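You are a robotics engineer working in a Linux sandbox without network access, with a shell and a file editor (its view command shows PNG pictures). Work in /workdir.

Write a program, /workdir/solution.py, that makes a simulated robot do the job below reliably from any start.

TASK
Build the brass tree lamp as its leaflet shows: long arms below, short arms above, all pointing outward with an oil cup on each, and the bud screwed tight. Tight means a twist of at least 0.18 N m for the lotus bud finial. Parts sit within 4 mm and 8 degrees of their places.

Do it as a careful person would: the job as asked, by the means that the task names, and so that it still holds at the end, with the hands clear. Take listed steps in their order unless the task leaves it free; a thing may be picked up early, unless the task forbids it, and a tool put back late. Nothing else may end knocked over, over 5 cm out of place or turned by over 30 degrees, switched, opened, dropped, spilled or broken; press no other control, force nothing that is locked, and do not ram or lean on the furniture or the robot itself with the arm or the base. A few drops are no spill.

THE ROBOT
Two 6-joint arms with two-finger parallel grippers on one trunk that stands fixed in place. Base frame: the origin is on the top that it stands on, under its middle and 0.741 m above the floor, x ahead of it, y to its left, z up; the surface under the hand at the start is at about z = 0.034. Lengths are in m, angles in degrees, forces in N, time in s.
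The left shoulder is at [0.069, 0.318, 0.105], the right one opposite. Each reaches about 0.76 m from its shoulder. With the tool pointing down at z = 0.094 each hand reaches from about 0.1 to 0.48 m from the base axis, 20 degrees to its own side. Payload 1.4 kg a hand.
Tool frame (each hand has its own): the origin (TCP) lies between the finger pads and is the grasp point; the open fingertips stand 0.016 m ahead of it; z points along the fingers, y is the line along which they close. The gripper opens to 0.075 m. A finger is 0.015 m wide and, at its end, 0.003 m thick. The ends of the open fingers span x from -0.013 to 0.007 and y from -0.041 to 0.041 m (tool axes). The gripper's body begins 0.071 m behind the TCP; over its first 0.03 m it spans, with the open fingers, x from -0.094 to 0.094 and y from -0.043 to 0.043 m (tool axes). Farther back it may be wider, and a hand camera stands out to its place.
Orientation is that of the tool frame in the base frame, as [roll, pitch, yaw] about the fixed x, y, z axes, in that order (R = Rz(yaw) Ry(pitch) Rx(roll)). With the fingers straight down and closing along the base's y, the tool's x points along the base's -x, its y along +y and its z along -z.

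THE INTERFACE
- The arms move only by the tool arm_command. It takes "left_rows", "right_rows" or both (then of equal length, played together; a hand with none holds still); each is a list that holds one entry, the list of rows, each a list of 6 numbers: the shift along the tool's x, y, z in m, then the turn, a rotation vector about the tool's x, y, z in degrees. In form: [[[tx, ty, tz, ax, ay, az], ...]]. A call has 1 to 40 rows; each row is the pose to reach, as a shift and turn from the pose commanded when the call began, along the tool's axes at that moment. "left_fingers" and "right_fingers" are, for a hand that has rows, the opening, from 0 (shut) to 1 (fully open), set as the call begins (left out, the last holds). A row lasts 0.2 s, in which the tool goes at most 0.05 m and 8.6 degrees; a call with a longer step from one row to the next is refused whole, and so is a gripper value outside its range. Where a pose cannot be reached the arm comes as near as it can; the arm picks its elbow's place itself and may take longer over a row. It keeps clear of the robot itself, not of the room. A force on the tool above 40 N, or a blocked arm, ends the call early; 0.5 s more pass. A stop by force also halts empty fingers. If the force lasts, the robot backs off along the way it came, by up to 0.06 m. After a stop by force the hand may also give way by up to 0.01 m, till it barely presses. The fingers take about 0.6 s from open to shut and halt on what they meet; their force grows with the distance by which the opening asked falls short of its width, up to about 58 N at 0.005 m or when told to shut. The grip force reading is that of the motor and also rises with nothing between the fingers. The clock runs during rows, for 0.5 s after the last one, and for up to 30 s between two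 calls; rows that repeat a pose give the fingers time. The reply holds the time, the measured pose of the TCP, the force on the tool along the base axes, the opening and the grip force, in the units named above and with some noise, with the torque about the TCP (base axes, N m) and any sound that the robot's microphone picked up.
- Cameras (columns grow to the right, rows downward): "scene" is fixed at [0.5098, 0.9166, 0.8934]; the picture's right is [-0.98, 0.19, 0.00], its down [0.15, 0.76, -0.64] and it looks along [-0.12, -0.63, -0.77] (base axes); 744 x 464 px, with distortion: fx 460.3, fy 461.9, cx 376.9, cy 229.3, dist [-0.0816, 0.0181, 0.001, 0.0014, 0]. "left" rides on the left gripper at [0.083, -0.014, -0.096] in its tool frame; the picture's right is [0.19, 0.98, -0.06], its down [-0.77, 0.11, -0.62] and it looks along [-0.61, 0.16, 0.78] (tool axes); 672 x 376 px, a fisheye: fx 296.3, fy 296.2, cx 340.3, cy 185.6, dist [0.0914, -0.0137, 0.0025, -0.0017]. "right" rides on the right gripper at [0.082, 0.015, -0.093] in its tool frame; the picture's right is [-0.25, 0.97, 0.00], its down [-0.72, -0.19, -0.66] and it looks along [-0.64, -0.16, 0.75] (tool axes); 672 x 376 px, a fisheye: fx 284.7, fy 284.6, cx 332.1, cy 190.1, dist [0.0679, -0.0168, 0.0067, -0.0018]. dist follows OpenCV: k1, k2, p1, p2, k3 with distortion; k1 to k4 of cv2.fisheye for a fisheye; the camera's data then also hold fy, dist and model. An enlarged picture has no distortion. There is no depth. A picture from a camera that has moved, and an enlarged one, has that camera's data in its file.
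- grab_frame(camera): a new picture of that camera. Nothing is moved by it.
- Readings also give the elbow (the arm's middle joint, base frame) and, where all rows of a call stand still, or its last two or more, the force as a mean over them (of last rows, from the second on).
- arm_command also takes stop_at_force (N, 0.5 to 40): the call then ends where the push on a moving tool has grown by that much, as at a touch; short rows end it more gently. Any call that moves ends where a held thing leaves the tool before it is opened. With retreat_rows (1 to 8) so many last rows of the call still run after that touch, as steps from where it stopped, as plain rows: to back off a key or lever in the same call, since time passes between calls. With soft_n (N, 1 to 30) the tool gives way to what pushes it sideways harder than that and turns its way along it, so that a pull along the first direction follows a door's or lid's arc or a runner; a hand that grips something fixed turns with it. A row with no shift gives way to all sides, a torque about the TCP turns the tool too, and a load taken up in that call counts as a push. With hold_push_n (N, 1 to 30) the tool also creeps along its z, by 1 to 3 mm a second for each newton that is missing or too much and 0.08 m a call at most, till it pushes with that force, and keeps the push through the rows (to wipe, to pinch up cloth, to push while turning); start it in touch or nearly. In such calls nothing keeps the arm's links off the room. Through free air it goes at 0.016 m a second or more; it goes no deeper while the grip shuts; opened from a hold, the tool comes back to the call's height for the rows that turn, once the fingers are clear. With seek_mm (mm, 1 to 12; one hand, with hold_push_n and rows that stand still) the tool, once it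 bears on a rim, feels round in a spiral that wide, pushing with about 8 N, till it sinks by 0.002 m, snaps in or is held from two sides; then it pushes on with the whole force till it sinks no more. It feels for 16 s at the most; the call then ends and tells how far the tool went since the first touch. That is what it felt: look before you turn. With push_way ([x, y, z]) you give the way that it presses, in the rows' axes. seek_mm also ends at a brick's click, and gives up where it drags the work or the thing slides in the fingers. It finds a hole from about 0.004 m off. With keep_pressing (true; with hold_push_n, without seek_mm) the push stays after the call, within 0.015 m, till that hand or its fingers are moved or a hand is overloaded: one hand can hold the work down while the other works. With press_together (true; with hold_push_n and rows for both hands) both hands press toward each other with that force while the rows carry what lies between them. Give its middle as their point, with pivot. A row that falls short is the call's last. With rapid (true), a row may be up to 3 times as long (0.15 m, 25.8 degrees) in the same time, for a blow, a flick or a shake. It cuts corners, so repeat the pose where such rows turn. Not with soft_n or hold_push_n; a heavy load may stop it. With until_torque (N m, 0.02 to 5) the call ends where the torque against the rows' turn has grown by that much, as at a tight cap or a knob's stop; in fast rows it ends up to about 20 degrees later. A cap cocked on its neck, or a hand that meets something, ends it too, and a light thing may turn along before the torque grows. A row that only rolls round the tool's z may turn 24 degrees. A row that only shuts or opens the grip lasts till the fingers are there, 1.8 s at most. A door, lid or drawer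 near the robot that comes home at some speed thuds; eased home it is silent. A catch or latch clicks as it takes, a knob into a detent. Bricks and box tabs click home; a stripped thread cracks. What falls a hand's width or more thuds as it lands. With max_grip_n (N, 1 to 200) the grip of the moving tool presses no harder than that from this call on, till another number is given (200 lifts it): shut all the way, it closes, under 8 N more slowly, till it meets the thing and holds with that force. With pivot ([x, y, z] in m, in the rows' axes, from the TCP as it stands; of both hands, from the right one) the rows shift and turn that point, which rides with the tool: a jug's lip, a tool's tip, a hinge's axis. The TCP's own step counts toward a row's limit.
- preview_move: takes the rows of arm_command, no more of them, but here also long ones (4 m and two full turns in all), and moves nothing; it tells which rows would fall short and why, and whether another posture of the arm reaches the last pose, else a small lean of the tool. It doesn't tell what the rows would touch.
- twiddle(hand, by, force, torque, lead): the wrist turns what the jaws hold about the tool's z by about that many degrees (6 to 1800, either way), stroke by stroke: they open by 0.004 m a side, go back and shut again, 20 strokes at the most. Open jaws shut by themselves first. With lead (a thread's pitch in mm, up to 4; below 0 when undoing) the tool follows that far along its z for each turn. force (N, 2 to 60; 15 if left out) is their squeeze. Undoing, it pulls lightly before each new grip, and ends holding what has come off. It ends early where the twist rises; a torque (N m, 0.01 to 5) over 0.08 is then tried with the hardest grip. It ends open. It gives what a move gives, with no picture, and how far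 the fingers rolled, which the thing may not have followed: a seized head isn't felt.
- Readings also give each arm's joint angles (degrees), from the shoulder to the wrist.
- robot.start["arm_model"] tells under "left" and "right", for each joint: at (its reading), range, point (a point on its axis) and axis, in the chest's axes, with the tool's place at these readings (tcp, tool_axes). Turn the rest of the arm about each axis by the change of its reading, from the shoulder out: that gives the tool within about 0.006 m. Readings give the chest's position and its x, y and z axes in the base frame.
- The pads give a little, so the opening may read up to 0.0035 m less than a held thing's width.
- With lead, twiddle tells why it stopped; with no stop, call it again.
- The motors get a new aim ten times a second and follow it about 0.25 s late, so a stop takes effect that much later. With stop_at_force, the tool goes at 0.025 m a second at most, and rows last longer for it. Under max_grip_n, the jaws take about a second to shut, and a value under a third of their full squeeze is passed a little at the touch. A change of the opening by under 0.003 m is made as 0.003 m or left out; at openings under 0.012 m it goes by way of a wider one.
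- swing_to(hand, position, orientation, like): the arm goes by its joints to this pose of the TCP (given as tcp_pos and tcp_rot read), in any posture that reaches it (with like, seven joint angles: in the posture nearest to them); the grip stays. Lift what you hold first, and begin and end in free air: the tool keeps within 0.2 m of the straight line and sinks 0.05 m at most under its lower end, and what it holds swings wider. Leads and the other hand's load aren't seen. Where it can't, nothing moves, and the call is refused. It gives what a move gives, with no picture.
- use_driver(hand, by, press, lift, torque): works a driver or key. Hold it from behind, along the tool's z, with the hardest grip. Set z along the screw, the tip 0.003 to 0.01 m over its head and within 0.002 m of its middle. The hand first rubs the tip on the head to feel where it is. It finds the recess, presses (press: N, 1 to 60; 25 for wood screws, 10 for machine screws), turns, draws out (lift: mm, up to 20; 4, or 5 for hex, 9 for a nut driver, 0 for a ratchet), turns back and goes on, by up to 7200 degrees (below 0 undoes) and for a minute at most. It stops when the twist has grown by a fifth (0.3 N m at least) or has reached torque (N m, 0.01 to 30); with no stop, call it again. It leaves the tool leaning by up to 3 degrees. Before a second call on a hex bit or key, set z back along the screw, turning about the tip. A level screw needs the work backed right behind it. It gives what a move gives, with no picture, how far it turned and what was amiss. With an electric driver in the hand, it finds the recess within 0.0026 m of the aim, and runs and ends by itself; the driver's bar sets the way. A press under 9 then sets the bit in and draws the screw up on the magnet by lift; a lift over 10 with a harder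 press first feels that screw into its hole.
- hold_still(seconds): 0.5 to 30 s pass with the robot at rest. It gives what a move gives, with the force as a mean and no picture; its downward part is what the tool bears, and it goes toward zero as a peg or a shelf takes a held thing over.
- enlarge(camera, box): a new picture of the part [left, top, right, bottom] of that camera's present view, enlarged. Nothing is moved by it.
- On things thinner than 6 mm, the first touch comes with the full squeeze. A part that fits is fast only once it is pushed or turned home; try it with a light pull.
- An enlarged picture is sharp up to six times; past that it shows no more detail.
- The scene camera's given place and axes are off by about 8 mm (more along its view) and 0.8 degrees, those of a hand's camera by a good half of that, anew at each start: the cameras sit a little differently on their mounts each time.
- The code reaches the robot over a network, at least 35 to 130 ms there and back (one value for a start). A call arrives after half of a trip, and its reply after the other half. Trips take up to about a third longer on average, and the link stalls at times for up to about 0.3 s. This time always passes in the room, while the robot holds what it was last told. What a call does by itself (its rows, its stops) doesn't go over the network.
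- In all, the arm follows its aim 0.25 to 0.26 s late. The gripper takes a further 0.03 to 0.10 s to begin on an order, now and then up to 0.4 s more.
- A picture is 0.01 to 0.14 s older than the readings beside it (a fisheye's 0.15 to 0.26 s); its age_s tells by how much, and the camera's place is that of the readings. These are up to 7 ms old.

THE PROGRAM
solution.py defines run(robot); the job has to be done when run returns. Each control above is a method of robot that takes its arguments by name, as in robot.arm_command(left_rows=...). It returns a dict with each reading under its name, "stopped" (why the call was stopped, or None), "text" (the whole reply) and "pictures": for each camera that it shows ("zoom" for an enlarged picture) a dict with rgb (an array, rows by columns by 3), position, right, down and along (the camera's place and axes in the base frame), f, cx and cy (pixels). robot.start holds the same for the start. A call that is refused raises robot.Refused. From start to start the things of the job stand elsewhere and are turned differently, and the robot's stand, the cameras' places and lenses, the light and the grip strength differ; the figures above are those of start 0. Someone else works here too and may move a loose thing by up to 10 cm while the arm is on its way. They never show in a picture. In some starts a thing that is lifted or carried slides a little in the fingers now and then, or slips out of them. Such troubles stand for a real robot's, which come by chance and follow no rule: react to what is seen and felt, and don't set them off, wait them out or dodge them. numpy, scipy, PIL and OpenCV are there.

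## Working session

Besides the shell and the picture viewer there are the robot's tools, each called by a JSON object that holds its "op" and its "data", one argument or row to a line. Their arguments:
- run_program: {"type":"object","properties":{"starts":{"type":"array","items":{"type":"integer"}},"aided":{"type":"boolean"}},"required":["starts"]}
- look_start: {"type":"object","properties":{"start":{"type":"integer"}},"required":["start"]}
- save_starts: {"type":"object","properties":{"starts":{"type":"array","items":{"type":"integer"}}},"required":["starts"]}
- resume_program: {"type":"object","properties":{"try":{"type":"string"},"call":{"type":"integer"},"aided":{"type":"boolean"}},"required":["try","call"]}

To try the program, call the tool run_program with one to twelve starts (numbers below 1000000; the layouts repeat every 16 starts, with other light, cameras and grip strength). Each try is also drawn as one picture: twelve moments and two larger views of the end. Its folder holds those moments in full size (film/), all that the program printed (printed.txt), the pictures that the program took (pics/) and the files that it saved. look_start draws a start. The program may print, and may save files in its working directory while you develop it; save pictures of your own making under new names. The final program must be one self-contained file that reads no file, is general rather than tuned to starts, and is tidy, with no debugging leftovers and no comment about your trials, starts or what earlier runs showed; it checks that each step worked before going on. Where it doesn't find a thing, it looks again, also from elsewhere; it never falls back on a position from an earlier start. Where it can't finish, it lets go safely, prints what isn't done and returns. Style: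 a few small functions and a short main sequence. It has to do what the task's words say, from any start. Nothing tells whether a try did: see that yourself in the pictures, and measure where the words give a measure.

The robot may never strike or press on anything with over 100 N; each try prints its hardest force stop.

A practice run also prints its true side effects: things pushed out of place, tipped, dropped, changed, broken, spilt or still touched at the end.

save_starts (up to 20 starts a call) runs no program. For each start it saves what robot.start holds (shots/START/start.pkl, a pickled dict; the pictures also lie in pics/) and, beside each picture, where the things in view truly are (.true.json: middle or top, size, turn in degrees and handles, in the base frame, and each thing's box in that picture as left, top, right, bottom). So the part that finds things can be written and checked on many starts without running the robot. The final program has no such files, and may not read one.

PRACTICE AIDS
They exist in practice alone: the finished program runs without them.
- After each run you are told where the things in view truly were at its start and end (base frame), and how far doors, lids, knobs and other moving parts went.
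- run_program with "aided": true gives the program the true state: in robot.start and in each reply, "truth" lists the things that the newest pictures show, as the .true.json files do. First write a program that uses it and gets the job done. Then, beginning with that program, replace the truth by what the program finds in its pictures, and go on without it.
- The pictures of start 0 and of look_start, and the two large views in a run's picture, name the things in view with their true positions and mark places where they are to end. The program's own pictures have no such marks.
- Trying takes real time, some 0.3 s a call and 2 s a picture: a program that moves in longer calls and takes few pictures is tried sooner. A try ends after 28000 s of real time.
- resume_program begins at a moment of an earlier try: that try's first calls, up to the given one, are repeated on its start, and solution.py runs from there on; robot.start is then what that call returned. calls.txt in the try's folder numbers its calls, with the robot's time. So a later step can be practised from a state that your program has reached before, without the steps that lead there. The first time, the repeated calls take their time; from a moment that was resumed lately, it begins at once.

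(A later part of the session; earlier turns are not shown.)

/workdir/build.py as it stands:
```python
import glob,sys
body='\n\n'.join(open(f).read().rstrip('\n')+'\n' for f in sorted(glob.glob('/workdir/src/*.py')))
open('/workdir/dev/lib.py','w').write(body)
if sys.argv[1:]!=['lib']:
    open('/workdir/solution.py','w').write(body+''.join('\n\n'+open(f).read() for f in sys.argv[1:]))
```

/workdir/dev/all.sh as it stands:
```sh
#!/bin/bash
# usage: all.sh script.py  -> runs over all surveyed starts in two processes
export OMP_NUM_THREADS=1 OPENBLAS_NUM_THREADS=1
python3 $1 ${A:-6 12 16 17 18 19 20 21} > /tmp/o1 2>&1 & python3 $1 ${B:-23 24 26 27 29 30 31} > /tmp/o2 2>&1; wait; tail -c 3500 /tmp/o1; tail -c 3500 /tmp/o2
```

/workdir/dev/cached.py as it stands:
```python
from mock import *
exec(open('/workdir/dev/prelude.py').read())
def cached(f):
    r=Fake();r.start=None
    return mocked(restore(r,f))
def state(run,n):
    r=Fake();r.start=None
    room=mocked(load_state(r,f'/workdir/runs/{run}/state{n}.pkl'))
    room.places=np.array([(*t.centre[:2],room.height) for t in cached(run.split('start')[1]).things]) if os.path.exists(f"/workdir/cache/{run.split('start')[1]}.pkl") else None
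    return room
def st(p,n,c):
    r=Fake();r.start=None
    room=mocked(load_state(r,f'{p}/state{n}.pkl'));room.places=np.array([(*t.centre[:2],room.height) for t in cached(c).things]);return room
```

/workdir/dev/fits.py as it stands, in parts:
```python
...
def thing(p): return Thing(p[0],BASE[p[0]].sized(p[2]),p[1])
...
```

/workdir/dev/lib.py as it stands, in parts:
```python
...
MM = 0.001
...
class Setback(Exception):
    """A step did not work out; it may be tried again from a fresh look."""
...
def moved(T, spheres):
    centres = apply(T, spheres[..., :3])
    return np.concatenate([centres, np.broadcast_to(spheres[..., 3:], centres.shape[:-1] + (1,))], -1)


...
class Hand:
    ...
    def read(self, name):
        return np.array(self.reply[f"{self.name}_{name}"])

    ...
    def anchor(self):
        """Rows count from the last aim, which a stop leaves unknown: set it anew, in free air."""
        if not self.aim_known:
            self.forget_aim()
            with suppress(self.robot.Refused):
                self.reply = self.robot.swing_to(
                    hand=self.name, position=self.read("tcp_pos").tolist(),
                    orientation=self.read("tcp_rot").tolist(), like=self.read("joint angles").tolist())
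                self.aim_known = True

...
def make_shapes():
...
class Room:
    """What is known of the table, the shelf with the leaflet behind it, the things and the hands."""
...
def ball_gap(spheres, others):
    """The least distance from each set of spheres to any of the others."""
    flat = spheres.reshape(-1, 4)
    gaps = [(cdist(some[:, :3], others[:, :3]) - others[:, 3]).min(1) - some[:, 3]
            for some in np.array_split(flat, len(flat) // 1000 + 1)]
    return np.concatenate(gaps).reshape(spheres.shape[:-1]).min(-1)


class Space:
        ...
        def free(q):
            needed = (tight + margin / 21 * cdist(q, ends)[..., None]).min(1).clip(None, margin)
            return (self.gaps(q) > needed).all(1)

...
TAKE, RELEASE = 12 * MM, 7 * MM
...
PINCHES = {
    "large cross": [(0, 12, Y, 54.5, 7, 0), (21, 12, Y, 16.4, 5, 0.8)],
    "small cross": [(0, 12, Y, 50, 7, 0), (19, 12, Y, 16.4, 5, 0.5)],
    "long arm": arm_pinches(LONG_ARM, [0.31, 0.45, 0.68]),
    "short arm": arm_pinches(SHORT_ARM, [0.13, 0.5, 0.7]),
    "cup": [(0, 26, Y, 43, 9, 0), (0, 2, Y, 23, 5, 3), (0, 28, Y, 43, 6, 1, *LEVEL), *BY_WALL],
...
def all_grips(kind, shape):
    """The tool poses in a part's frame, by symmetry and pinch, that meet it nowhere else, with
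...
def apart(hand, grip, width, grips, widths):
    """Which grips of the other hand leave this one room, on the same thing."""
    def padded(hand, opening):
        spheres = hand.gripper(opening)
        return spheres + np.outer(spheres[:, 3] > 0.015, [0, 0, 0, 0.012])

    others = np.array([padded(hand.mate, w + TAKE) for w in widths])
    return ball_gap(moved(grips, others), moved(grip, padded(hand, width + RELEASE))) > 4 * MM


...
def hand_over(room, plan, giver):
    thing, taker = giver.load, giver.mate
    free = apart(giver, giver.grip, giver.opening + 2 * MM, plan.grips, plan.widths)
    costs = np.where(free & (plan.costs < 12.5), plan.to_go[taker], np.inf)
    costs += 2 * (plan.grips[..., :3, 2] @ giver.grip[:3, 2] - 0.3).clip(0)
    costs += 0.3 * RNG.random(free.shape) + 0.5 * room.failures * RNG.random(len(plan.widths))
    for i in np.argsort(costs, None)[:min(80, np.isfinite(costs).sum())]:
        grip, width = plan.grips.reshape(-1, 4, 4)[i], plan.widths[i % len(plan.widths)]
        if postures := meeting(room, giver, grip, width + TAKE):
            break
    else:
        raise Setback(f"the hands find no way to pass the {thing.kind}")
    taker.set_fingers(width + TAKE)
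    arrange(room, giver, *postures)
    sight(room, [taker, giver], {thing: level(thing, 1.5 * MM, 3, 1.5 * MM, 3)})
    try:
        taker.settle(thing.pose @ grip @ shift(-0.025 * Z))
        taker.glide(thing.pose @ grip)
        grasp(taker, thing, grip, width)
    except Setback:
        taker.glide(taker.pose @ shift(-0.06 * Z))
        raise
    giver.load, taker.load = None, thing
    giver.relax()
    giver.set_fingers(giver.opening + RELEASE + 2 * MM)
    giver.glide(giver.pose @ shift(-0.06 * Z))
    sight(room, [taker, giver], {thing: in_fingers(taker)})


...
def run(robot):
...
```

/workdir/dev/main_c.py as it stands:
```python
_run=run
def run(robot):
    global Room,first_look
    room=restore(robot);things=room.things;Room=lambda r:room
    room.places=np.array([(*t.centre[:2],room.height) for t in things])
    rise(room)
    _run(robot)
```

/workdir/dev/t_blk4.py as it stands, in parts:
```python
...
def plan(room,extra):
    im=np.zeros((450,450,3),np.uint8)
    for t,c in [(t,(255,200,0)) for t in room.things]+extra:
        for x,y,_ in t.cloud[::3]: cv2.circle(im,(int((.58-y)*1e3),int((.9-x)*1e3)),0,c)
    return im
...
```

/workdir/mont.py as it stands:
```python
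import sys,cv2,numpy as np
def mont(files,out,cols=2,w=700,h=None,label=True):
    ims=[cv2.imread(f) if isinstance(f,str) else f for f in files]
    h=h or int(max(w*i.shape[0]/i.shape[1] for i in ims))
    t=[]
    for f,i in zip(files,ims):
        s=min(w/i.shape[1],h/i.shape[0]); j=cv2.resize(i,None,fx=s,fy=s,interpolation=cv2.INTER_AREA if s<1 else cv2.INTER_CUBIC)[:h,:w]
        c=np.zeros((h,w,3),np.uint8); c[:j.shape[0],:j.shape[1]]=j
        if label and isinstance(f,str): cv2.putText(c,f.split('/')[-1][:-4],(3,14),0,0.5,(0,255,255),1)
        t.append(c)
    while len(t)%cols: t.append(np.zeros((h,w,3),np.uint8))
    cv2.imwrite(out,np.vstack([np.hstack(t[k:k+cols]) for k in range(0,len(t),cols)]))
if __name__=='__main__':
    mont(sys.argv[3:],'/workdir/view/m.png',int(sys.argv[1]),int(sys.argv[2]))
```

View /workdir/runs/054_start88/film.png

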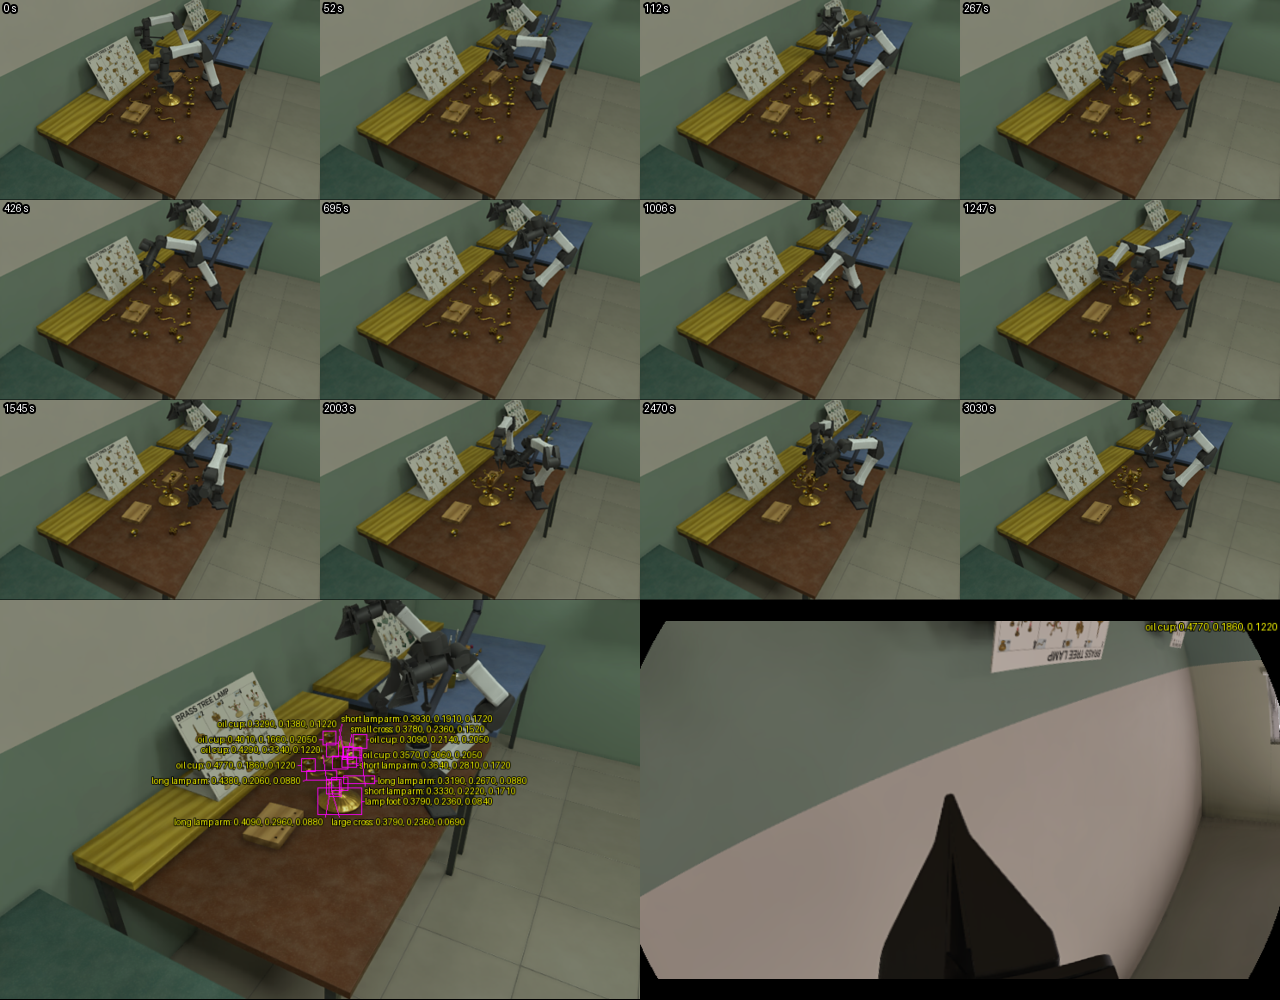

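```bash
cd /workdir; python3 - <<E
import os,subprocess
d='runs/054_start88/'
z=sorted(int(f.split('_')[0]) for f in os.listdir(d+'pics') if f.endswith('zoom.png'))
c=[l.split() for l in open(d+'calls.txt') if 'enlarge' in l]
P=[(int(a[0]),b) for a,b in zip(c,z) if 1036<int(a[0])<1192]
print([p[0] for p in P])
pairs=[P[i] for i in range(len(P)-1) if P[i+1][0]==P[i][0]+1]
sel=[P[0]]+pairs[1::2]+pairs[-2:]
print(sel)
subprocess.run(['python3','mont.py','5','310']+[d+'pics/%03d_zoom.png'%b for a,b in sel])
E
```

```text
[1040, 1041, 1049, 1050, 1055, 1056, 1064, 1065, 1069, 1070, 1079, 1080, 1085, 1086, 1094, 1095, 1100, 1101, 1110, 1111, 1117, 1118, 1128, 1129, 1133, 1134, 1142, 1143, 1149, 1150, 1159, 1160, 1164, 1165, 1172, 1173, 1176, 1177, 1186, 1187, 1190, 1191]
[(1040, 1101), (1049, 1111), (1064, 1126), (1079, 1141), (1094, 1156), (1110, 1172), (1128, 1191), (1142, 1205), (1159, 1222), (1172, 1235), (1186, 1250), (1186, 1250), (1190, 1254)]
```

View /workdir/view/m.png

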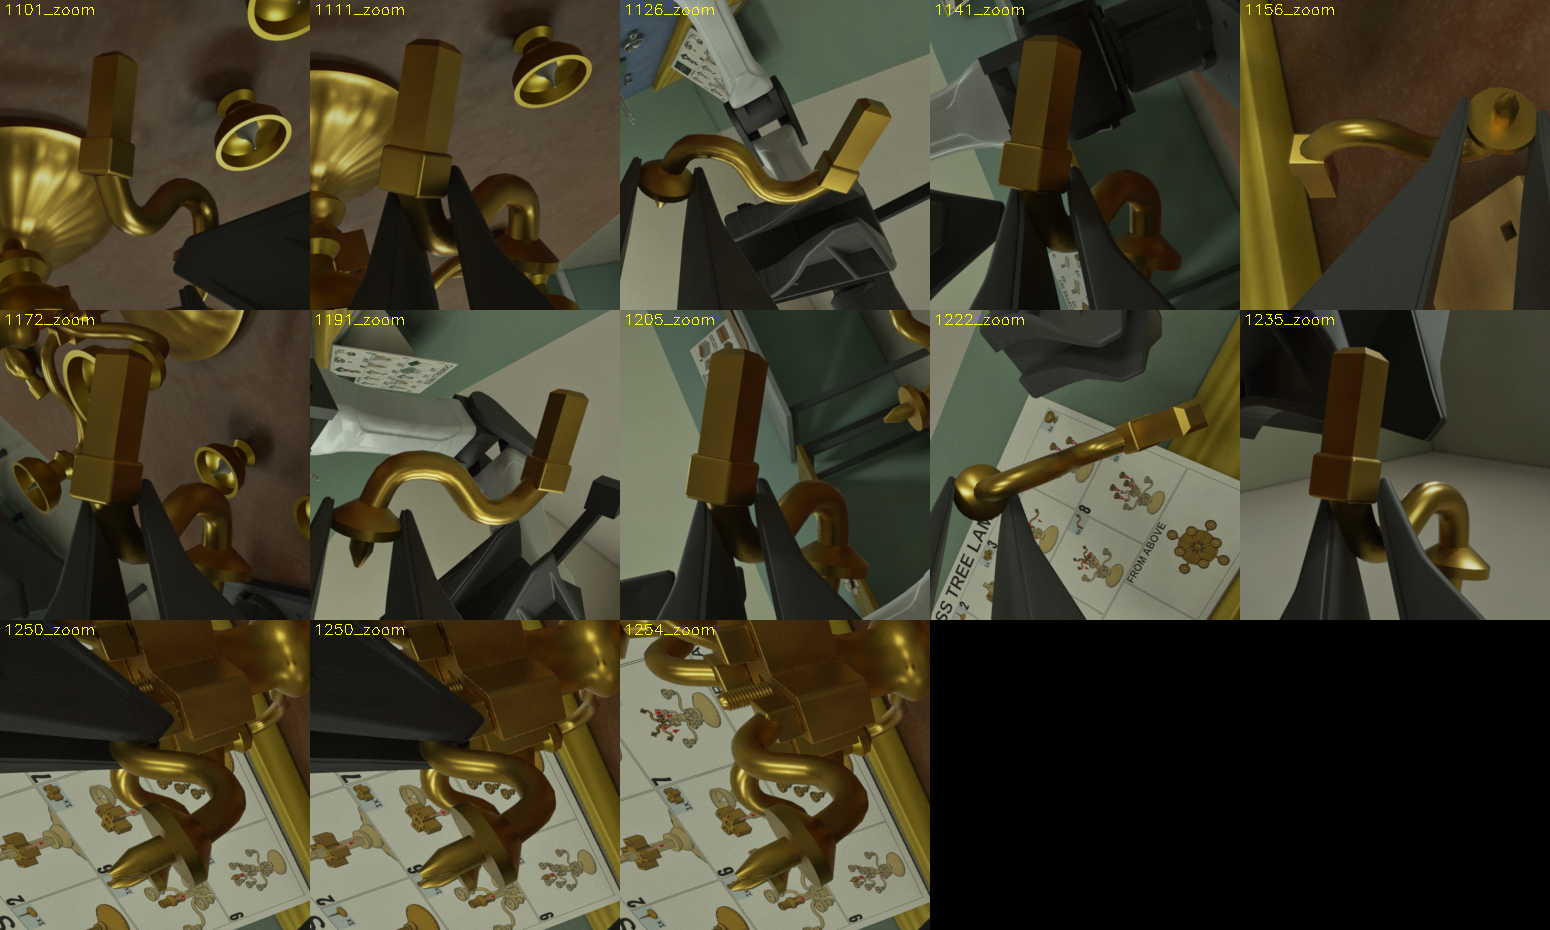

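```bash
cd /workdir/dev; cat ed.py | head -12; python3 - <<'E'
def sub(f,a,b):
    p='/workdir/src/'+f;s=open(p).read();assert s.count(a)==1,(f,a);open(p,'w').write(s.replace(a,b))
sub('80_plan.py','''    """Which grips of the other hand leave this one room, on the same thing."""''',
'''    """Which grips of the other hand leave this one room on the same thing, as one shuts and the other opens."""''')
sub('80_plan.py','''    others = np.array([padded(hand.mate, w + TAKE) for w in widths])
    return ball_gap(moved(grips, others), moved(grip, padded(hand, width + RELEASE))) > 4 * MM
''','''    free = np.ones(grips.shape[:-2], bool)
    for wider, mate_wider in ((0, 0), (0, TAKE), (RELEASE, 0)):
        others = moved(grips, np.array([padded(hand.mate, w + mate_wider) for w in widths]))
        free[free] = ball_gap(others[free], moved(grip, padded(hand, width + wider))) > 4 * MM
    return free
''')
sub('85_handle.py','''        raise Setback(f"the hands find no way to pass the {thing.kind}")
''','''        raise Setback(f"the hands find no way to pass the {thing.kind}")
    plan.to_go[taker][i % len(plan.widths)] += 2  # should this grip not serve, the next is another
''')
E
cd ..; python3 build.py lib; cd dev; python3 - <<'E'
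exec(open('lib.py').read())
import pickle,time
class R: pass
r=R();r.start=pickle.load(open('/workdir/shots/6/start.pkl','rb'))
room=Room(r);shapes=make_shapes()
L,Rr=room.hands
print(ball_gap(np.zeros((0,200,4)),np.ones((5,4))))
for kind in PINCHES:
    grips,widths,costs=all_grips(kind,shapes[kind])
    idx=np.random.default_rng(1).permutation(len(widths))[:25];t=time.time()
    n=[int(apart(L,grips[0,i],widths[i]+2*MM,grips,widths).sum()) for i in idx]
    print(kind,sum(n),sorted(n)[:8],'%.2fs'%((time.time()-t)/25))
E
```

```text
def sub(p,*pairs):
    p='/workdir/'+p;s=open(p).read()
    for a,b in pairs:
        assert a in s,(p,a)
        s=s.replace(a,b)
    open(p,'w').write(s)
def cut(p,a,b,new):
    p='/workdir/'+p;s=open(p).read();i=s.index(a);j=s.index(b,i+1) if b else len(s)
    open(p,'w').write(s[:i]+new+s[j:])
[]
large cross 1942 [37, 37, 45, 45, 46, 54, 60, 60] 0.06s
small cross 1885 [39, 44, 44, 44, 47, 55, 62, 71] 0.06s
long arm 7616 [91, 138, 158, 190, 205, 214, 243, 244] 0.18s
short arm 4722 [4, 4, 64, 98, 134, 145, 145, 158] 0.13s
cup 11960 [156, 170, 191, 239, 242, 272, 277, 288] 0.25s
spacer 22351 [204, 329, 347, 355, 381, 589, 627, 641] 0.45s
bud 8270 [7, 32, 33, 38, 48, 213, 301, 313] 0.20s
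```

```bash
cd /workdir; python3 build.py dev/prelude.py dev/trace.py dev/main_c.py; cd dev; (A="6 24" B="31 17" ./all.sh dry.py > /tmp/dry_all.txt 2>&1 &) ; sleep 570; cat /tmp/o1 /tmp/o2 | cut -c1-300
```

```text
The lamp is built, and the bud bore 0.40 N m.
== 6 cpu 413 calls 573 rows 4514 {'pick': 21, 'hand_over': 10, 'insert': 20, 'put_down': 1, 'drag': 4} {}
The lamp is built, and the bud bore 0.40 N m.
== 31 cpu 287 calls 518 rows 4012 {'pick': 20, 'hand_over': 8, 'insert': 20, 'put_down': 0, 'drag': 1} {}
```

```bash
cd /workdir; for i in $(seq 50); do pgrep -f dry.py >/dev/null || break; sleep 5; done; pgrep -af "python3 dry" ; cat /tmp/o1 /tmp/o2 | cut -c1-300
```

```text
The lamp is built, and the bud bore 0.40 N m.
== 6 cpu 413 calls 573 rows 4514 {'pick': 21, 'hand_over': 10, 'insert': 20, 'put_down': 1, 'drag': 4} {}
The lamp is built, and the bud bore 0.40 N m.
== 24 cpu 377 calls 590 rows 4616 {'pick': 22, 'hand_over': 11, 'insert': 20, 'put_down': 2, 'drag': 5} {}
The lamp is built, and the bud bore 0.40 N m.
== 31 cpu 287 calls 518 rows 4012 {'pick': 20, 'hand_over': 8, 'insert': 20, 'put_down': 0, 'drag': 1} {}
The lamp is built, and the bud bore 0.40 N m.
== 17 cpu 320 calls 533 rows 4156 {'pick': 21, 'hand_over': 8, 'insert': 20, 'put_down': 1, 'drag': 1} {}
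```

```bash
cd /workdir; python3 build.py; cp -r src src_058; md5sum solution.py; diff solution.py solution_final_054.py.bak; tail -14 solution.py
```

```text
a501b3a35ad80a9ef7cb6fc93c0a2b68  solution.py
1505c1505
<     """Which grips of the other hand leave this one room on the same thing, as one shuts and the other opens."""
---
>     """Which grips of the other hand leave this one room, on the same thing."""
1510,1514c1510,1511
<     free = np.ones(grips.shape[:-2], bool)
<     for wider, mate_wider in ((0, 0), (0, TAKE), (RELEASE, 0)):
<         others = moved(grips, np.array([padded(hand.mate, w + mate_wider) for w in widths]))
<         free[free] = ball_gap(others[free], moved(grip, padded(hand, width + wider))) > 4 * MM
<     return free
---
>     others = np.array([padded(hand.mate, w + TAKE) for w in widths])
>     return ball_gap(moved(grips, others), moved(grip, padded(hand, width + RELEASE))) > 4 * MM
1657d1653
<     plan.to_go[taker][i % len(plan.widths)] += 2  # should this grip not serve, the next is another


def run(robot):
    room = Room(robot)
    for _ in range(MOST_ROUNDS):
        try:
            if room.failures > MOST_FAILURES or work(room):
                break
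            room.failures = 0
        except (Setback, robot.Refused, ValueError) as setback:
            print(f"Setback: {setback}")
            room.failures += 1
    stand_clear(room)
    report(room)
```

{"op": "run_program", "data": {
  "starts": [134,81,87,96,107]
}}

```text
start 134: the program ran to its end; ended at 2637 s after 1335 calls; force stops 0; side effects: none; picture: runs/058_start134/film.png
truly, at the start (base frame, m): lamp foot middle [0.257, 0.356, 0.085], turned 64.0 degrees; large cross middle [0.472, 0.185, 0.004], turned -3.0 degrees; long lamp arm middle [0.514, 0.472, 0.001], turned -81.0 degrees; oil cup middle [0.56, 0.334, 0.009], turned 103.0 degrees; long lamp arm middle [0.824, 0.425, 0.001], turned -100.0 degrees; oil cup middle [0.41, 0.221, 0.009], turned -64.0 degrees; long lamp arm middle [0.581, 0.249, 0.024], turned -23.0 degrees; oil cup middle [0.575, 0.565, 0.009], turned 162.0 degrees; long lamp arm middle [0.547, 0.065, 0.001], turned -58.0 degrees; oil cup middle [0.743, 0.464, 0.009], turned -140.0 degrees; small cross middle [0.368, 0.455, 0.004], turned -130.0 degrees; short lamp arm middle [0.212, 0.19, 0.001], turned 174.0 degrees; oil cup middle [0.395, 0.068, 0.009], turned -39.0 degrees; short lamp arm middle [0.412, -0.107, 0.001], turned 113.0 degrees; oil cup middle [0.151, 0.241, 0.009], turned -114.0 degrees; short lamp arm middle [0.169, -0.025, 0.001], turned -130.0 degrees
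truly, at the end (base frame, m): lamp foot middle [0.363, 0.203, 0.085], turned 85.0 degrees; large cross middle [0.363, 0.203, 0.07], turned 173.0 degrees; long lamp arm middle [0.297, 0.211, 0.09], turned 173.0 degrees; oil cup middle [0.35, 0.094, 0.123], turned 34.0 degrees; long lamp arm middle [0.371, 0.269, 0.09], turned 83.0 degrees; oil cup middle [0.375, 0.312, 0.123], turned 128.0 degrees; long lamp arm middle [0.356, 0.137, 0.09], turned -97.0 degrees; oil cup middle [0.472, 0.19, 0.123], turned 122.0 degrees; long lamp arm middle [0.43, 0.195, 0.09], turned -7.0 degrees; oil cup middle [0.41, 0.147, 0.207], turned 95.0 degrees; small cross middle [0.363, 0.203, 0.153], turned 130.0 degrees; short lamp arm middle [0.394, 0.166, 0.173], turned -50.0 degrees; oil cup middle [0.308, 0.156, 0.207], turned -96.0 degrees; short lamp arm middle [0.333, 0.239, 0.173], turned 130.0 degrees; oil cup middle [0.317, 0.259, 0.207], turned 42.0 degrees; short lamp arm middle [0.327, 0.172, 0.173], turned -140.0 degrees
The lamp is built, and the bud bore 0.36 N m.

start 81: the program ran to its end; ended at 2363 s after 1204 calls; force stops 0; side effects: none; picture: runs/058_start81/film.png
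truly, at the start (base frame, m): lamp foot middle [0.275, 0.335, 0.087], turned 165.0 degrees; large cross middle [0.419, -0.138, 0.003], turned 129.0 degrees; long lamp arm middle [0.748, 0.281, 0.024], turned 141.0 degrees; oil cup middle [0.349, 0.08, 0.008], turned -71.0 degrees; long lamp arm middle [0.575, 0.242, 0.0], turned -51.0 degrees; oil cup middle [0.496, 0.142, 0.008], turned -143.0 degrees; long lamp arm middle [0.616, 0.109, 0.0], turned 138.0 degrees; oil cup middle [0.576, 0.51, 0.008], turned -122.0 degrees; long lamp arm middle [0.456, 0.044, 0.0], turned 150.0 degrees; oil cup middle [0.66, 0.505, 0.008], turned 101.0 degrees; small cross middle [0.218, 0.129, 0.003], turned -152.0 degrees; short lamp arm middle [0.359, 0.143, 0.0], turned 0.0 degrees; oil cup middle [0.406, 0.471, 0.008], turned -159.0 degrees; short lamp arm middle [0.228, -0.003, 0.0], turned 79.0 degrees; oil cup middle [0.097, -0.051, 0.008], turned 2.0 degrees; short lamp arm middle [0.301, -0.211, 0.0], turned 119.0 degrees
truly, at the end (base frame, m): lamp foot middle [0.333, 0.255, 0.087], turned 140.0 degrees; large cross middle [0.333, 0.255, 0.072], turned -131.0 degrees; long lamp arm middle [0.379, 0.307, 0.092], turned 49.0 degrees; oil cup middle [0.258, 0.169, 0.126], turned -33.0 degrees; long lamp arm middle [0.385, 0.21, 0.092], turned -41.0 degrees; oil cup middle [0.34, 0.18, 0.213], turned -147.0 degrees; long lamp arm middle [0.281, 0.3, 0.092], turned 139.0 degrees; oil cup middle [0.419, 0.181, 0.126], turned -146.0 degrees; long lamp arm middle [0.288, 0.203, 0.092], turned -131.0 degrees; oil cup middle [0.408, 0.261, 0.213], turned 58.0 degrees; small cross middle [0.333, 0.255, 0.157], turned 5.0 degrees; short lamp arm middle [0.382, 0.259, 0.178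], turned 5.0 degrees; oil cup middle [0.248, 0.329, 0.126], turned -116.0 degrees; short lamp arm middle [0.329, 0.304, 0.178], turned 95.0 degrees; oil cup middle [0.327, 0.33, 0.213], turned 174.0 degrees; short lamp arm middle [0.285, 0.251, 0.178], turned -175.0 degrees
Setback: the small cross has moved
The lamp is built, and the bud bore 0.36 N m.

start 87: the program ran to its end; ended at 2694 s after 1335 calls; force stops 0; side effects: none; picture: runs/058_start87/film.png
truly, at the start (base frame, m): lamp foot middle [0.4, 0.206, 0.079], turned -50.0 degrees; large cross middle [0.455, 0.542, 0.002], turned 82.0 degrees; long lamp arm middle [0.742, 0.258, -0.001], turned 120.0 degrees; oil cup middle [0.375, 0.391, 0.006], turned -96.0 degrees; long lamp arm middle [0.678, 0.515, -0.001], turned -136.0 degrees; oil cup middle [0.064, -0.091, 0.006], turned -119.0 degrees; long lamp arm middle [0.346, 0.574, -0.001], turned 143.0 degrees; oil cup middle [0.605, 0.147, 0.006], turned -61.0 degrees; long lamp arm middle [0.558, 0.255, -0.001], turned 163.0 degrees; oil cup middle [0.325, 0.352, 0.006], turned 19.0 degrees; small cross middle [0.488, 0.385, 0.002], turned 104.0 degrees; short lamp arm middle [0.462, -0.035, -0.001], turned 56.0 degrees; oil cup middle [0.222, 0.354, 0.006], turned 118.0 degrees; short lamp arm middle [0.195, -0.123, -0.001], turned -43.0 degrees; oil cup middle [0.222, 0.092, 0.006], turned 108.0 degrees; short lamp arm middle [0.353, -0.203, -0.001], turned 131.0 degrees
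truly, at the end (base frame, m): lamp foot middle [0.401, 0.211, 0.079], turned -51.0 degrees; large cross middle [0.401, 0.211, 0.065], turned 38.0 degrees; long lamp arm middle [0.361, 0.261, 0.084], turned 128.0 degrees; oil cup middle [0.318, 0.146, 0.115], turned -142.0 degrees; long lamp arm middle [0.351, 0.172, 0.084], turned -142.0 degrees; oil cup middle [0.332, 0.221, 0.195], turned 147.0 degrees; long lamp arm middle [0.451, 0.25, 0.084], turned 38.0 degrees; oil cup middle [0.482, 0.275, 0.115], turned -72.0 degrees; long lamp arm middle [0.44, 0.161, 0.084], turned -52.0 degrees; oil cup middle [0.411, 0.28, 0.195], turned 79.0 degrees; small cross middle [0.401, 0.211, 0.144], turned 82.0 degrees; short lamp arm middle [0.356, 0.217, 0.163], turned 172.0 degrees; oil cup middle [0.47, 0.202, 0.195], turned 64.0 degrees; short lamp arm middle [0.446, 0.205, 0.163], turned -8.0 degrees; oil cup middle [0.391, 0.142, 0.195], turned 86.0 degrees; short lamp arm middle [0.407, 0.256, 0.163], turned 82.0 degrees
Setback: the long arm slipped from the fingers
Setback: the long arm slipped from the fingers
Setback: the fingers missed the cup
Setback: the cup has moved
The lamp is built, and the bud bore 0.35 N m.

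start 96: the program ran to its end; ended at 3173 s after 1539 calls; force stops 0; side effects: none; picture: runs/058_start96/film.png
truly, at the start (base frame, m): lamp foot middle [0.319, 0.349, 0.085], turned 19.0 degrees; large cross middle [0.415, 0.595, 0.009], turned 20.0 degrees; long lamp arm middle [0.628, 0.572, 0.006], turned 69.0 degrees; oil cup middle [0.475, 0.224, 0.014], turned -151.0 degrees; long lamp arm middle [0.616, 0.156, 0.006], turned 148.0 degrees; oil cup middle [0.417, 0.186, 0.014], turned -111.0 degrees; long lamp arm middle [0.745, 0.245, 0.006], turned -116.0 degrees; oil cup middle [0.373, 0.519, 0.014], turned -30.0 degrees; long lamp arm middle [0.513, 0.407, 0.006], turned -26.0 degrees; oil cup middle [0.437, 0.307, 0.014], turned 30.0 degrees; small cross middle [0.526, -0.016, 0.009], turned 84.0 degrees; short lamp arm middle [0.536, 0.101, 0.006], turned -119.0 degrees; oil cup middle [0.358, 0.135, 0.014], turned 150.0 degrees; short lamp arm middle [0.417, 0.088, 0.006], turned -34.0 degrees; oil cup middle [0.207, 0.055, 0.014], turned -95.0 degrees; short lamp arm middle [0.218, -0.166, 0.006], turned 58.0 degrees
truly, at the end (base frame, m): lamp foot middle [0.365, 0.271, 0.085], turned 69.0 degrees; large cross middle [0.365, 0.272, 0.071], turned 160.0 degrees; long lamp arm middle [0.386, 0.33, 0.089], turned 70.0 degrees; oil cup middle [0.305, 0.24, 0.198], turned -160.0 degrees; long lamp arm middle [0.424, 0.251, 0.089], turned -20.0 degrees; oil cup middle [0.4, 0.367, 0.12], turned -156.0 degrees; long lamp arm middle [0.307, 0.292, 0.089], turned 160.0 degrees; oil cup middle [0.462, 0.238, 0.12], turned -117.0 degrees; oil cup middle [0.331, 0.176, 0.12], turned 29.0 degrees; small cross middle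 [0.365, 0.272, 0.148], turned 117.0 degrees; short lamp arm middle [0.385, 0.233, 0.166], turned -63.0 degrees; oil cup middle [0.333, 0.332, 0.198], turned 108.0 degrees; short lamp arm middle [0.345, 0.311, 0.166], turned 117.0 degrees; oil cup middle [0.27, 0.306, 0.12], turned -64.0 degrees; short lamp arm middle [0.404, 0.292, 0.166], turned 27.0 degrees; oil cup middle [0.425, 0.303, 0.198], turned -158.0 degrees
Setback: the large cross does not slide on
Setback: the large cross does not slide on
Setback: the left arm was stopped: out of reach
Setback: the long arm has moved
The lamp is built, and the bud bore 0.40 N m.

start 107: the program ran to its end; ended at 2739 s after 1423 calls; force stops 0; side effects: none; picture: runs/058_start107/film.png
truly, at the start (base frame, m): lamp foot middle [0.362, 0.18, 0.083], turned -122.0 degrees; large cross middle [0.651, 0.536, 0.002], turned -57.0 degrees; long lamp arm middle [0.624, 0.344, 0.022], turned 17.0 degrees; oil cup middle [0.579, 0.431, 0.007], turned -113.0 degrees; long lamp arm middle [0.611, 0.096, -0.002], turned 72.0 degrees; oil cup middle [0.504, 0.253, 0.007], turned -25.0 degrees; long lamp arm middle [0.503, 0.122, -0.002], turned -137.0 degrees; oil cup middle [0.472, 0.328, 0.007], turned -164.0 degrees; long lamp arm middle [0.543, 0.537, -0.002], turned 26.0 degrees; oil cup middle [0.162, 0.184, 0.007], turned -149.0 degrees; small cross middle [0.296, 0.369, 0.002], turned 114.0 degrees; short lamp arm middle [0.066, -0.113, -0.001], turned -4.0 degrees; oil cup middle [0.142, 0.102, 0.007], turned -156.0 degrees; short lamp arm middle [0.31, -0.138, -0.001], turned -41.0 degrees; oil cup middle [0.491, 0.017, 0.007], turned 90.0 degrees; short lamp arm middle [0.186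, -0.024, -0.001], turned -131.0 degrees
truly, at the end (base frame, m): lamp foot middle [0.361, 0.183, 0.083], turned -122.0 degrees; large cross middle [0.361, 0.183, 0.068], turned -126.0 degrees; long lamp arm middle [0.415, 0.143, 0.088], turned -36.0 degrees; oil cup middle [0.296, 0.094, 0.121], turned -142.0 degrees; long lamp arm middle [0.307, 0.222, 0.088], turned 144.0 degrees; oil cup middle [0.433, 0.199, 0.205], turned -168.0 degrees; long lamp arm middle [0.322, 0.129, 0.088], turned -126.0 degrees; oil cup middle [0.426, 0.271, 0.121], turned -147.0 degrees; long lamp arm middle [0.401, 0.237, 0.088], turned 54.0 degrees; oil cup middle [0.377, 0.112, 0.205], turned 152.0 degrees; small cross middle [0.361, 0.183, 0.151], turned 103.0 degrees; short lamp arm middle [0.351, 0.229, 0.171], turned 103.0 degrees; oil cup middle [0.346, 0.254, 0.205], turned -151.0 degrees; short lamp arm middle [0.408, 0.193, 0.171], turned 13.0 degrees; oil cup middle [0.45, 0.118, 0.121], turned 83.0 degrees; short lamp arm middle [0.315, 0.172, 0.171], turned -167.0 degrees
Setback: the spacer is not where it should be
Setback: the long arm is not where it should be
Setback: the long arm does not slide on
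Setback: the short arm slipped from the fingers
Setback: no grip brings the short arm to its place
The lamp is built, and the bud bore 0.34 N m.
```

```bash
cd /workdir; cat > dev/endview.py <<'E'
import sys,os,json,cv2,numpy as np
# usage: endview.py run:x:y ...  -> two of the final review pictures that centre the lamp best
rows=[]
for a in sys.argv[1:]:
    r,x,y=a.split(':');d=f'/workdir/runs/{r}/pics/'
    z=sorted(int(f.split('_')[0]) for f in os.listdir(d) if f.endswith('zoom.png'))[-18:]
    P=np.array([float(x),float(y),0.13]);out=[]
    for k in range(0,18,3):
        img=np.zeros((500,500,3),np.uint8)
        for n in z[k:k+3]:
            j=json.load(open(d+'%03d_zoom.json'%n));im=cv2.imread(d+'%03d_zoom.png'%n)
            R=np.array([j['right'],j['down'],j['along']]);v=P-j['position'];D=np.linalg.norm(v);v/=D
            rt=np.cross(v,[0,0,1]);rt/=np.linalg.norm(rt);R2=np.array([rt,np.cross(v,rt),v]);f=250*D/0.16
            H=np.array([[f,0,250],[0,f,250],[0,0,1]])@R2@R.T@np.linalg.inv([[j['f'],0,j['cx']],[0,j['f'],j['cy']],[0,0,1]])
            cv2.warpPerspective(im,H,(500,500),img,borderMode=cv2.BORDER_TRANSPARENT)
        out.append(((img.sum(2)>0).mean(),k,img))
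    out.sort(key=lambda o:-o[0]);col=np.vstack([o[2] for o in out[:2]])
    cv2.putText(col,r,(5,20),0,0.6,(0,255,255),1);rows.append(col)
m=np.hstack(rows);cv2.imwrite('/workdir/view/m.png',cv2.resize(m,None,fx=0.8,fy=0.8,interpolation=cv2.INTER_AREA))
E
python3 dev/endview.py 058_start134:0.363:0.203 058_start81:0.333:0.255 058_start87:0.401:0.211 058_start96:0.365:0.271 058_start107:0.361:0.183
```

```text
(no output)
```

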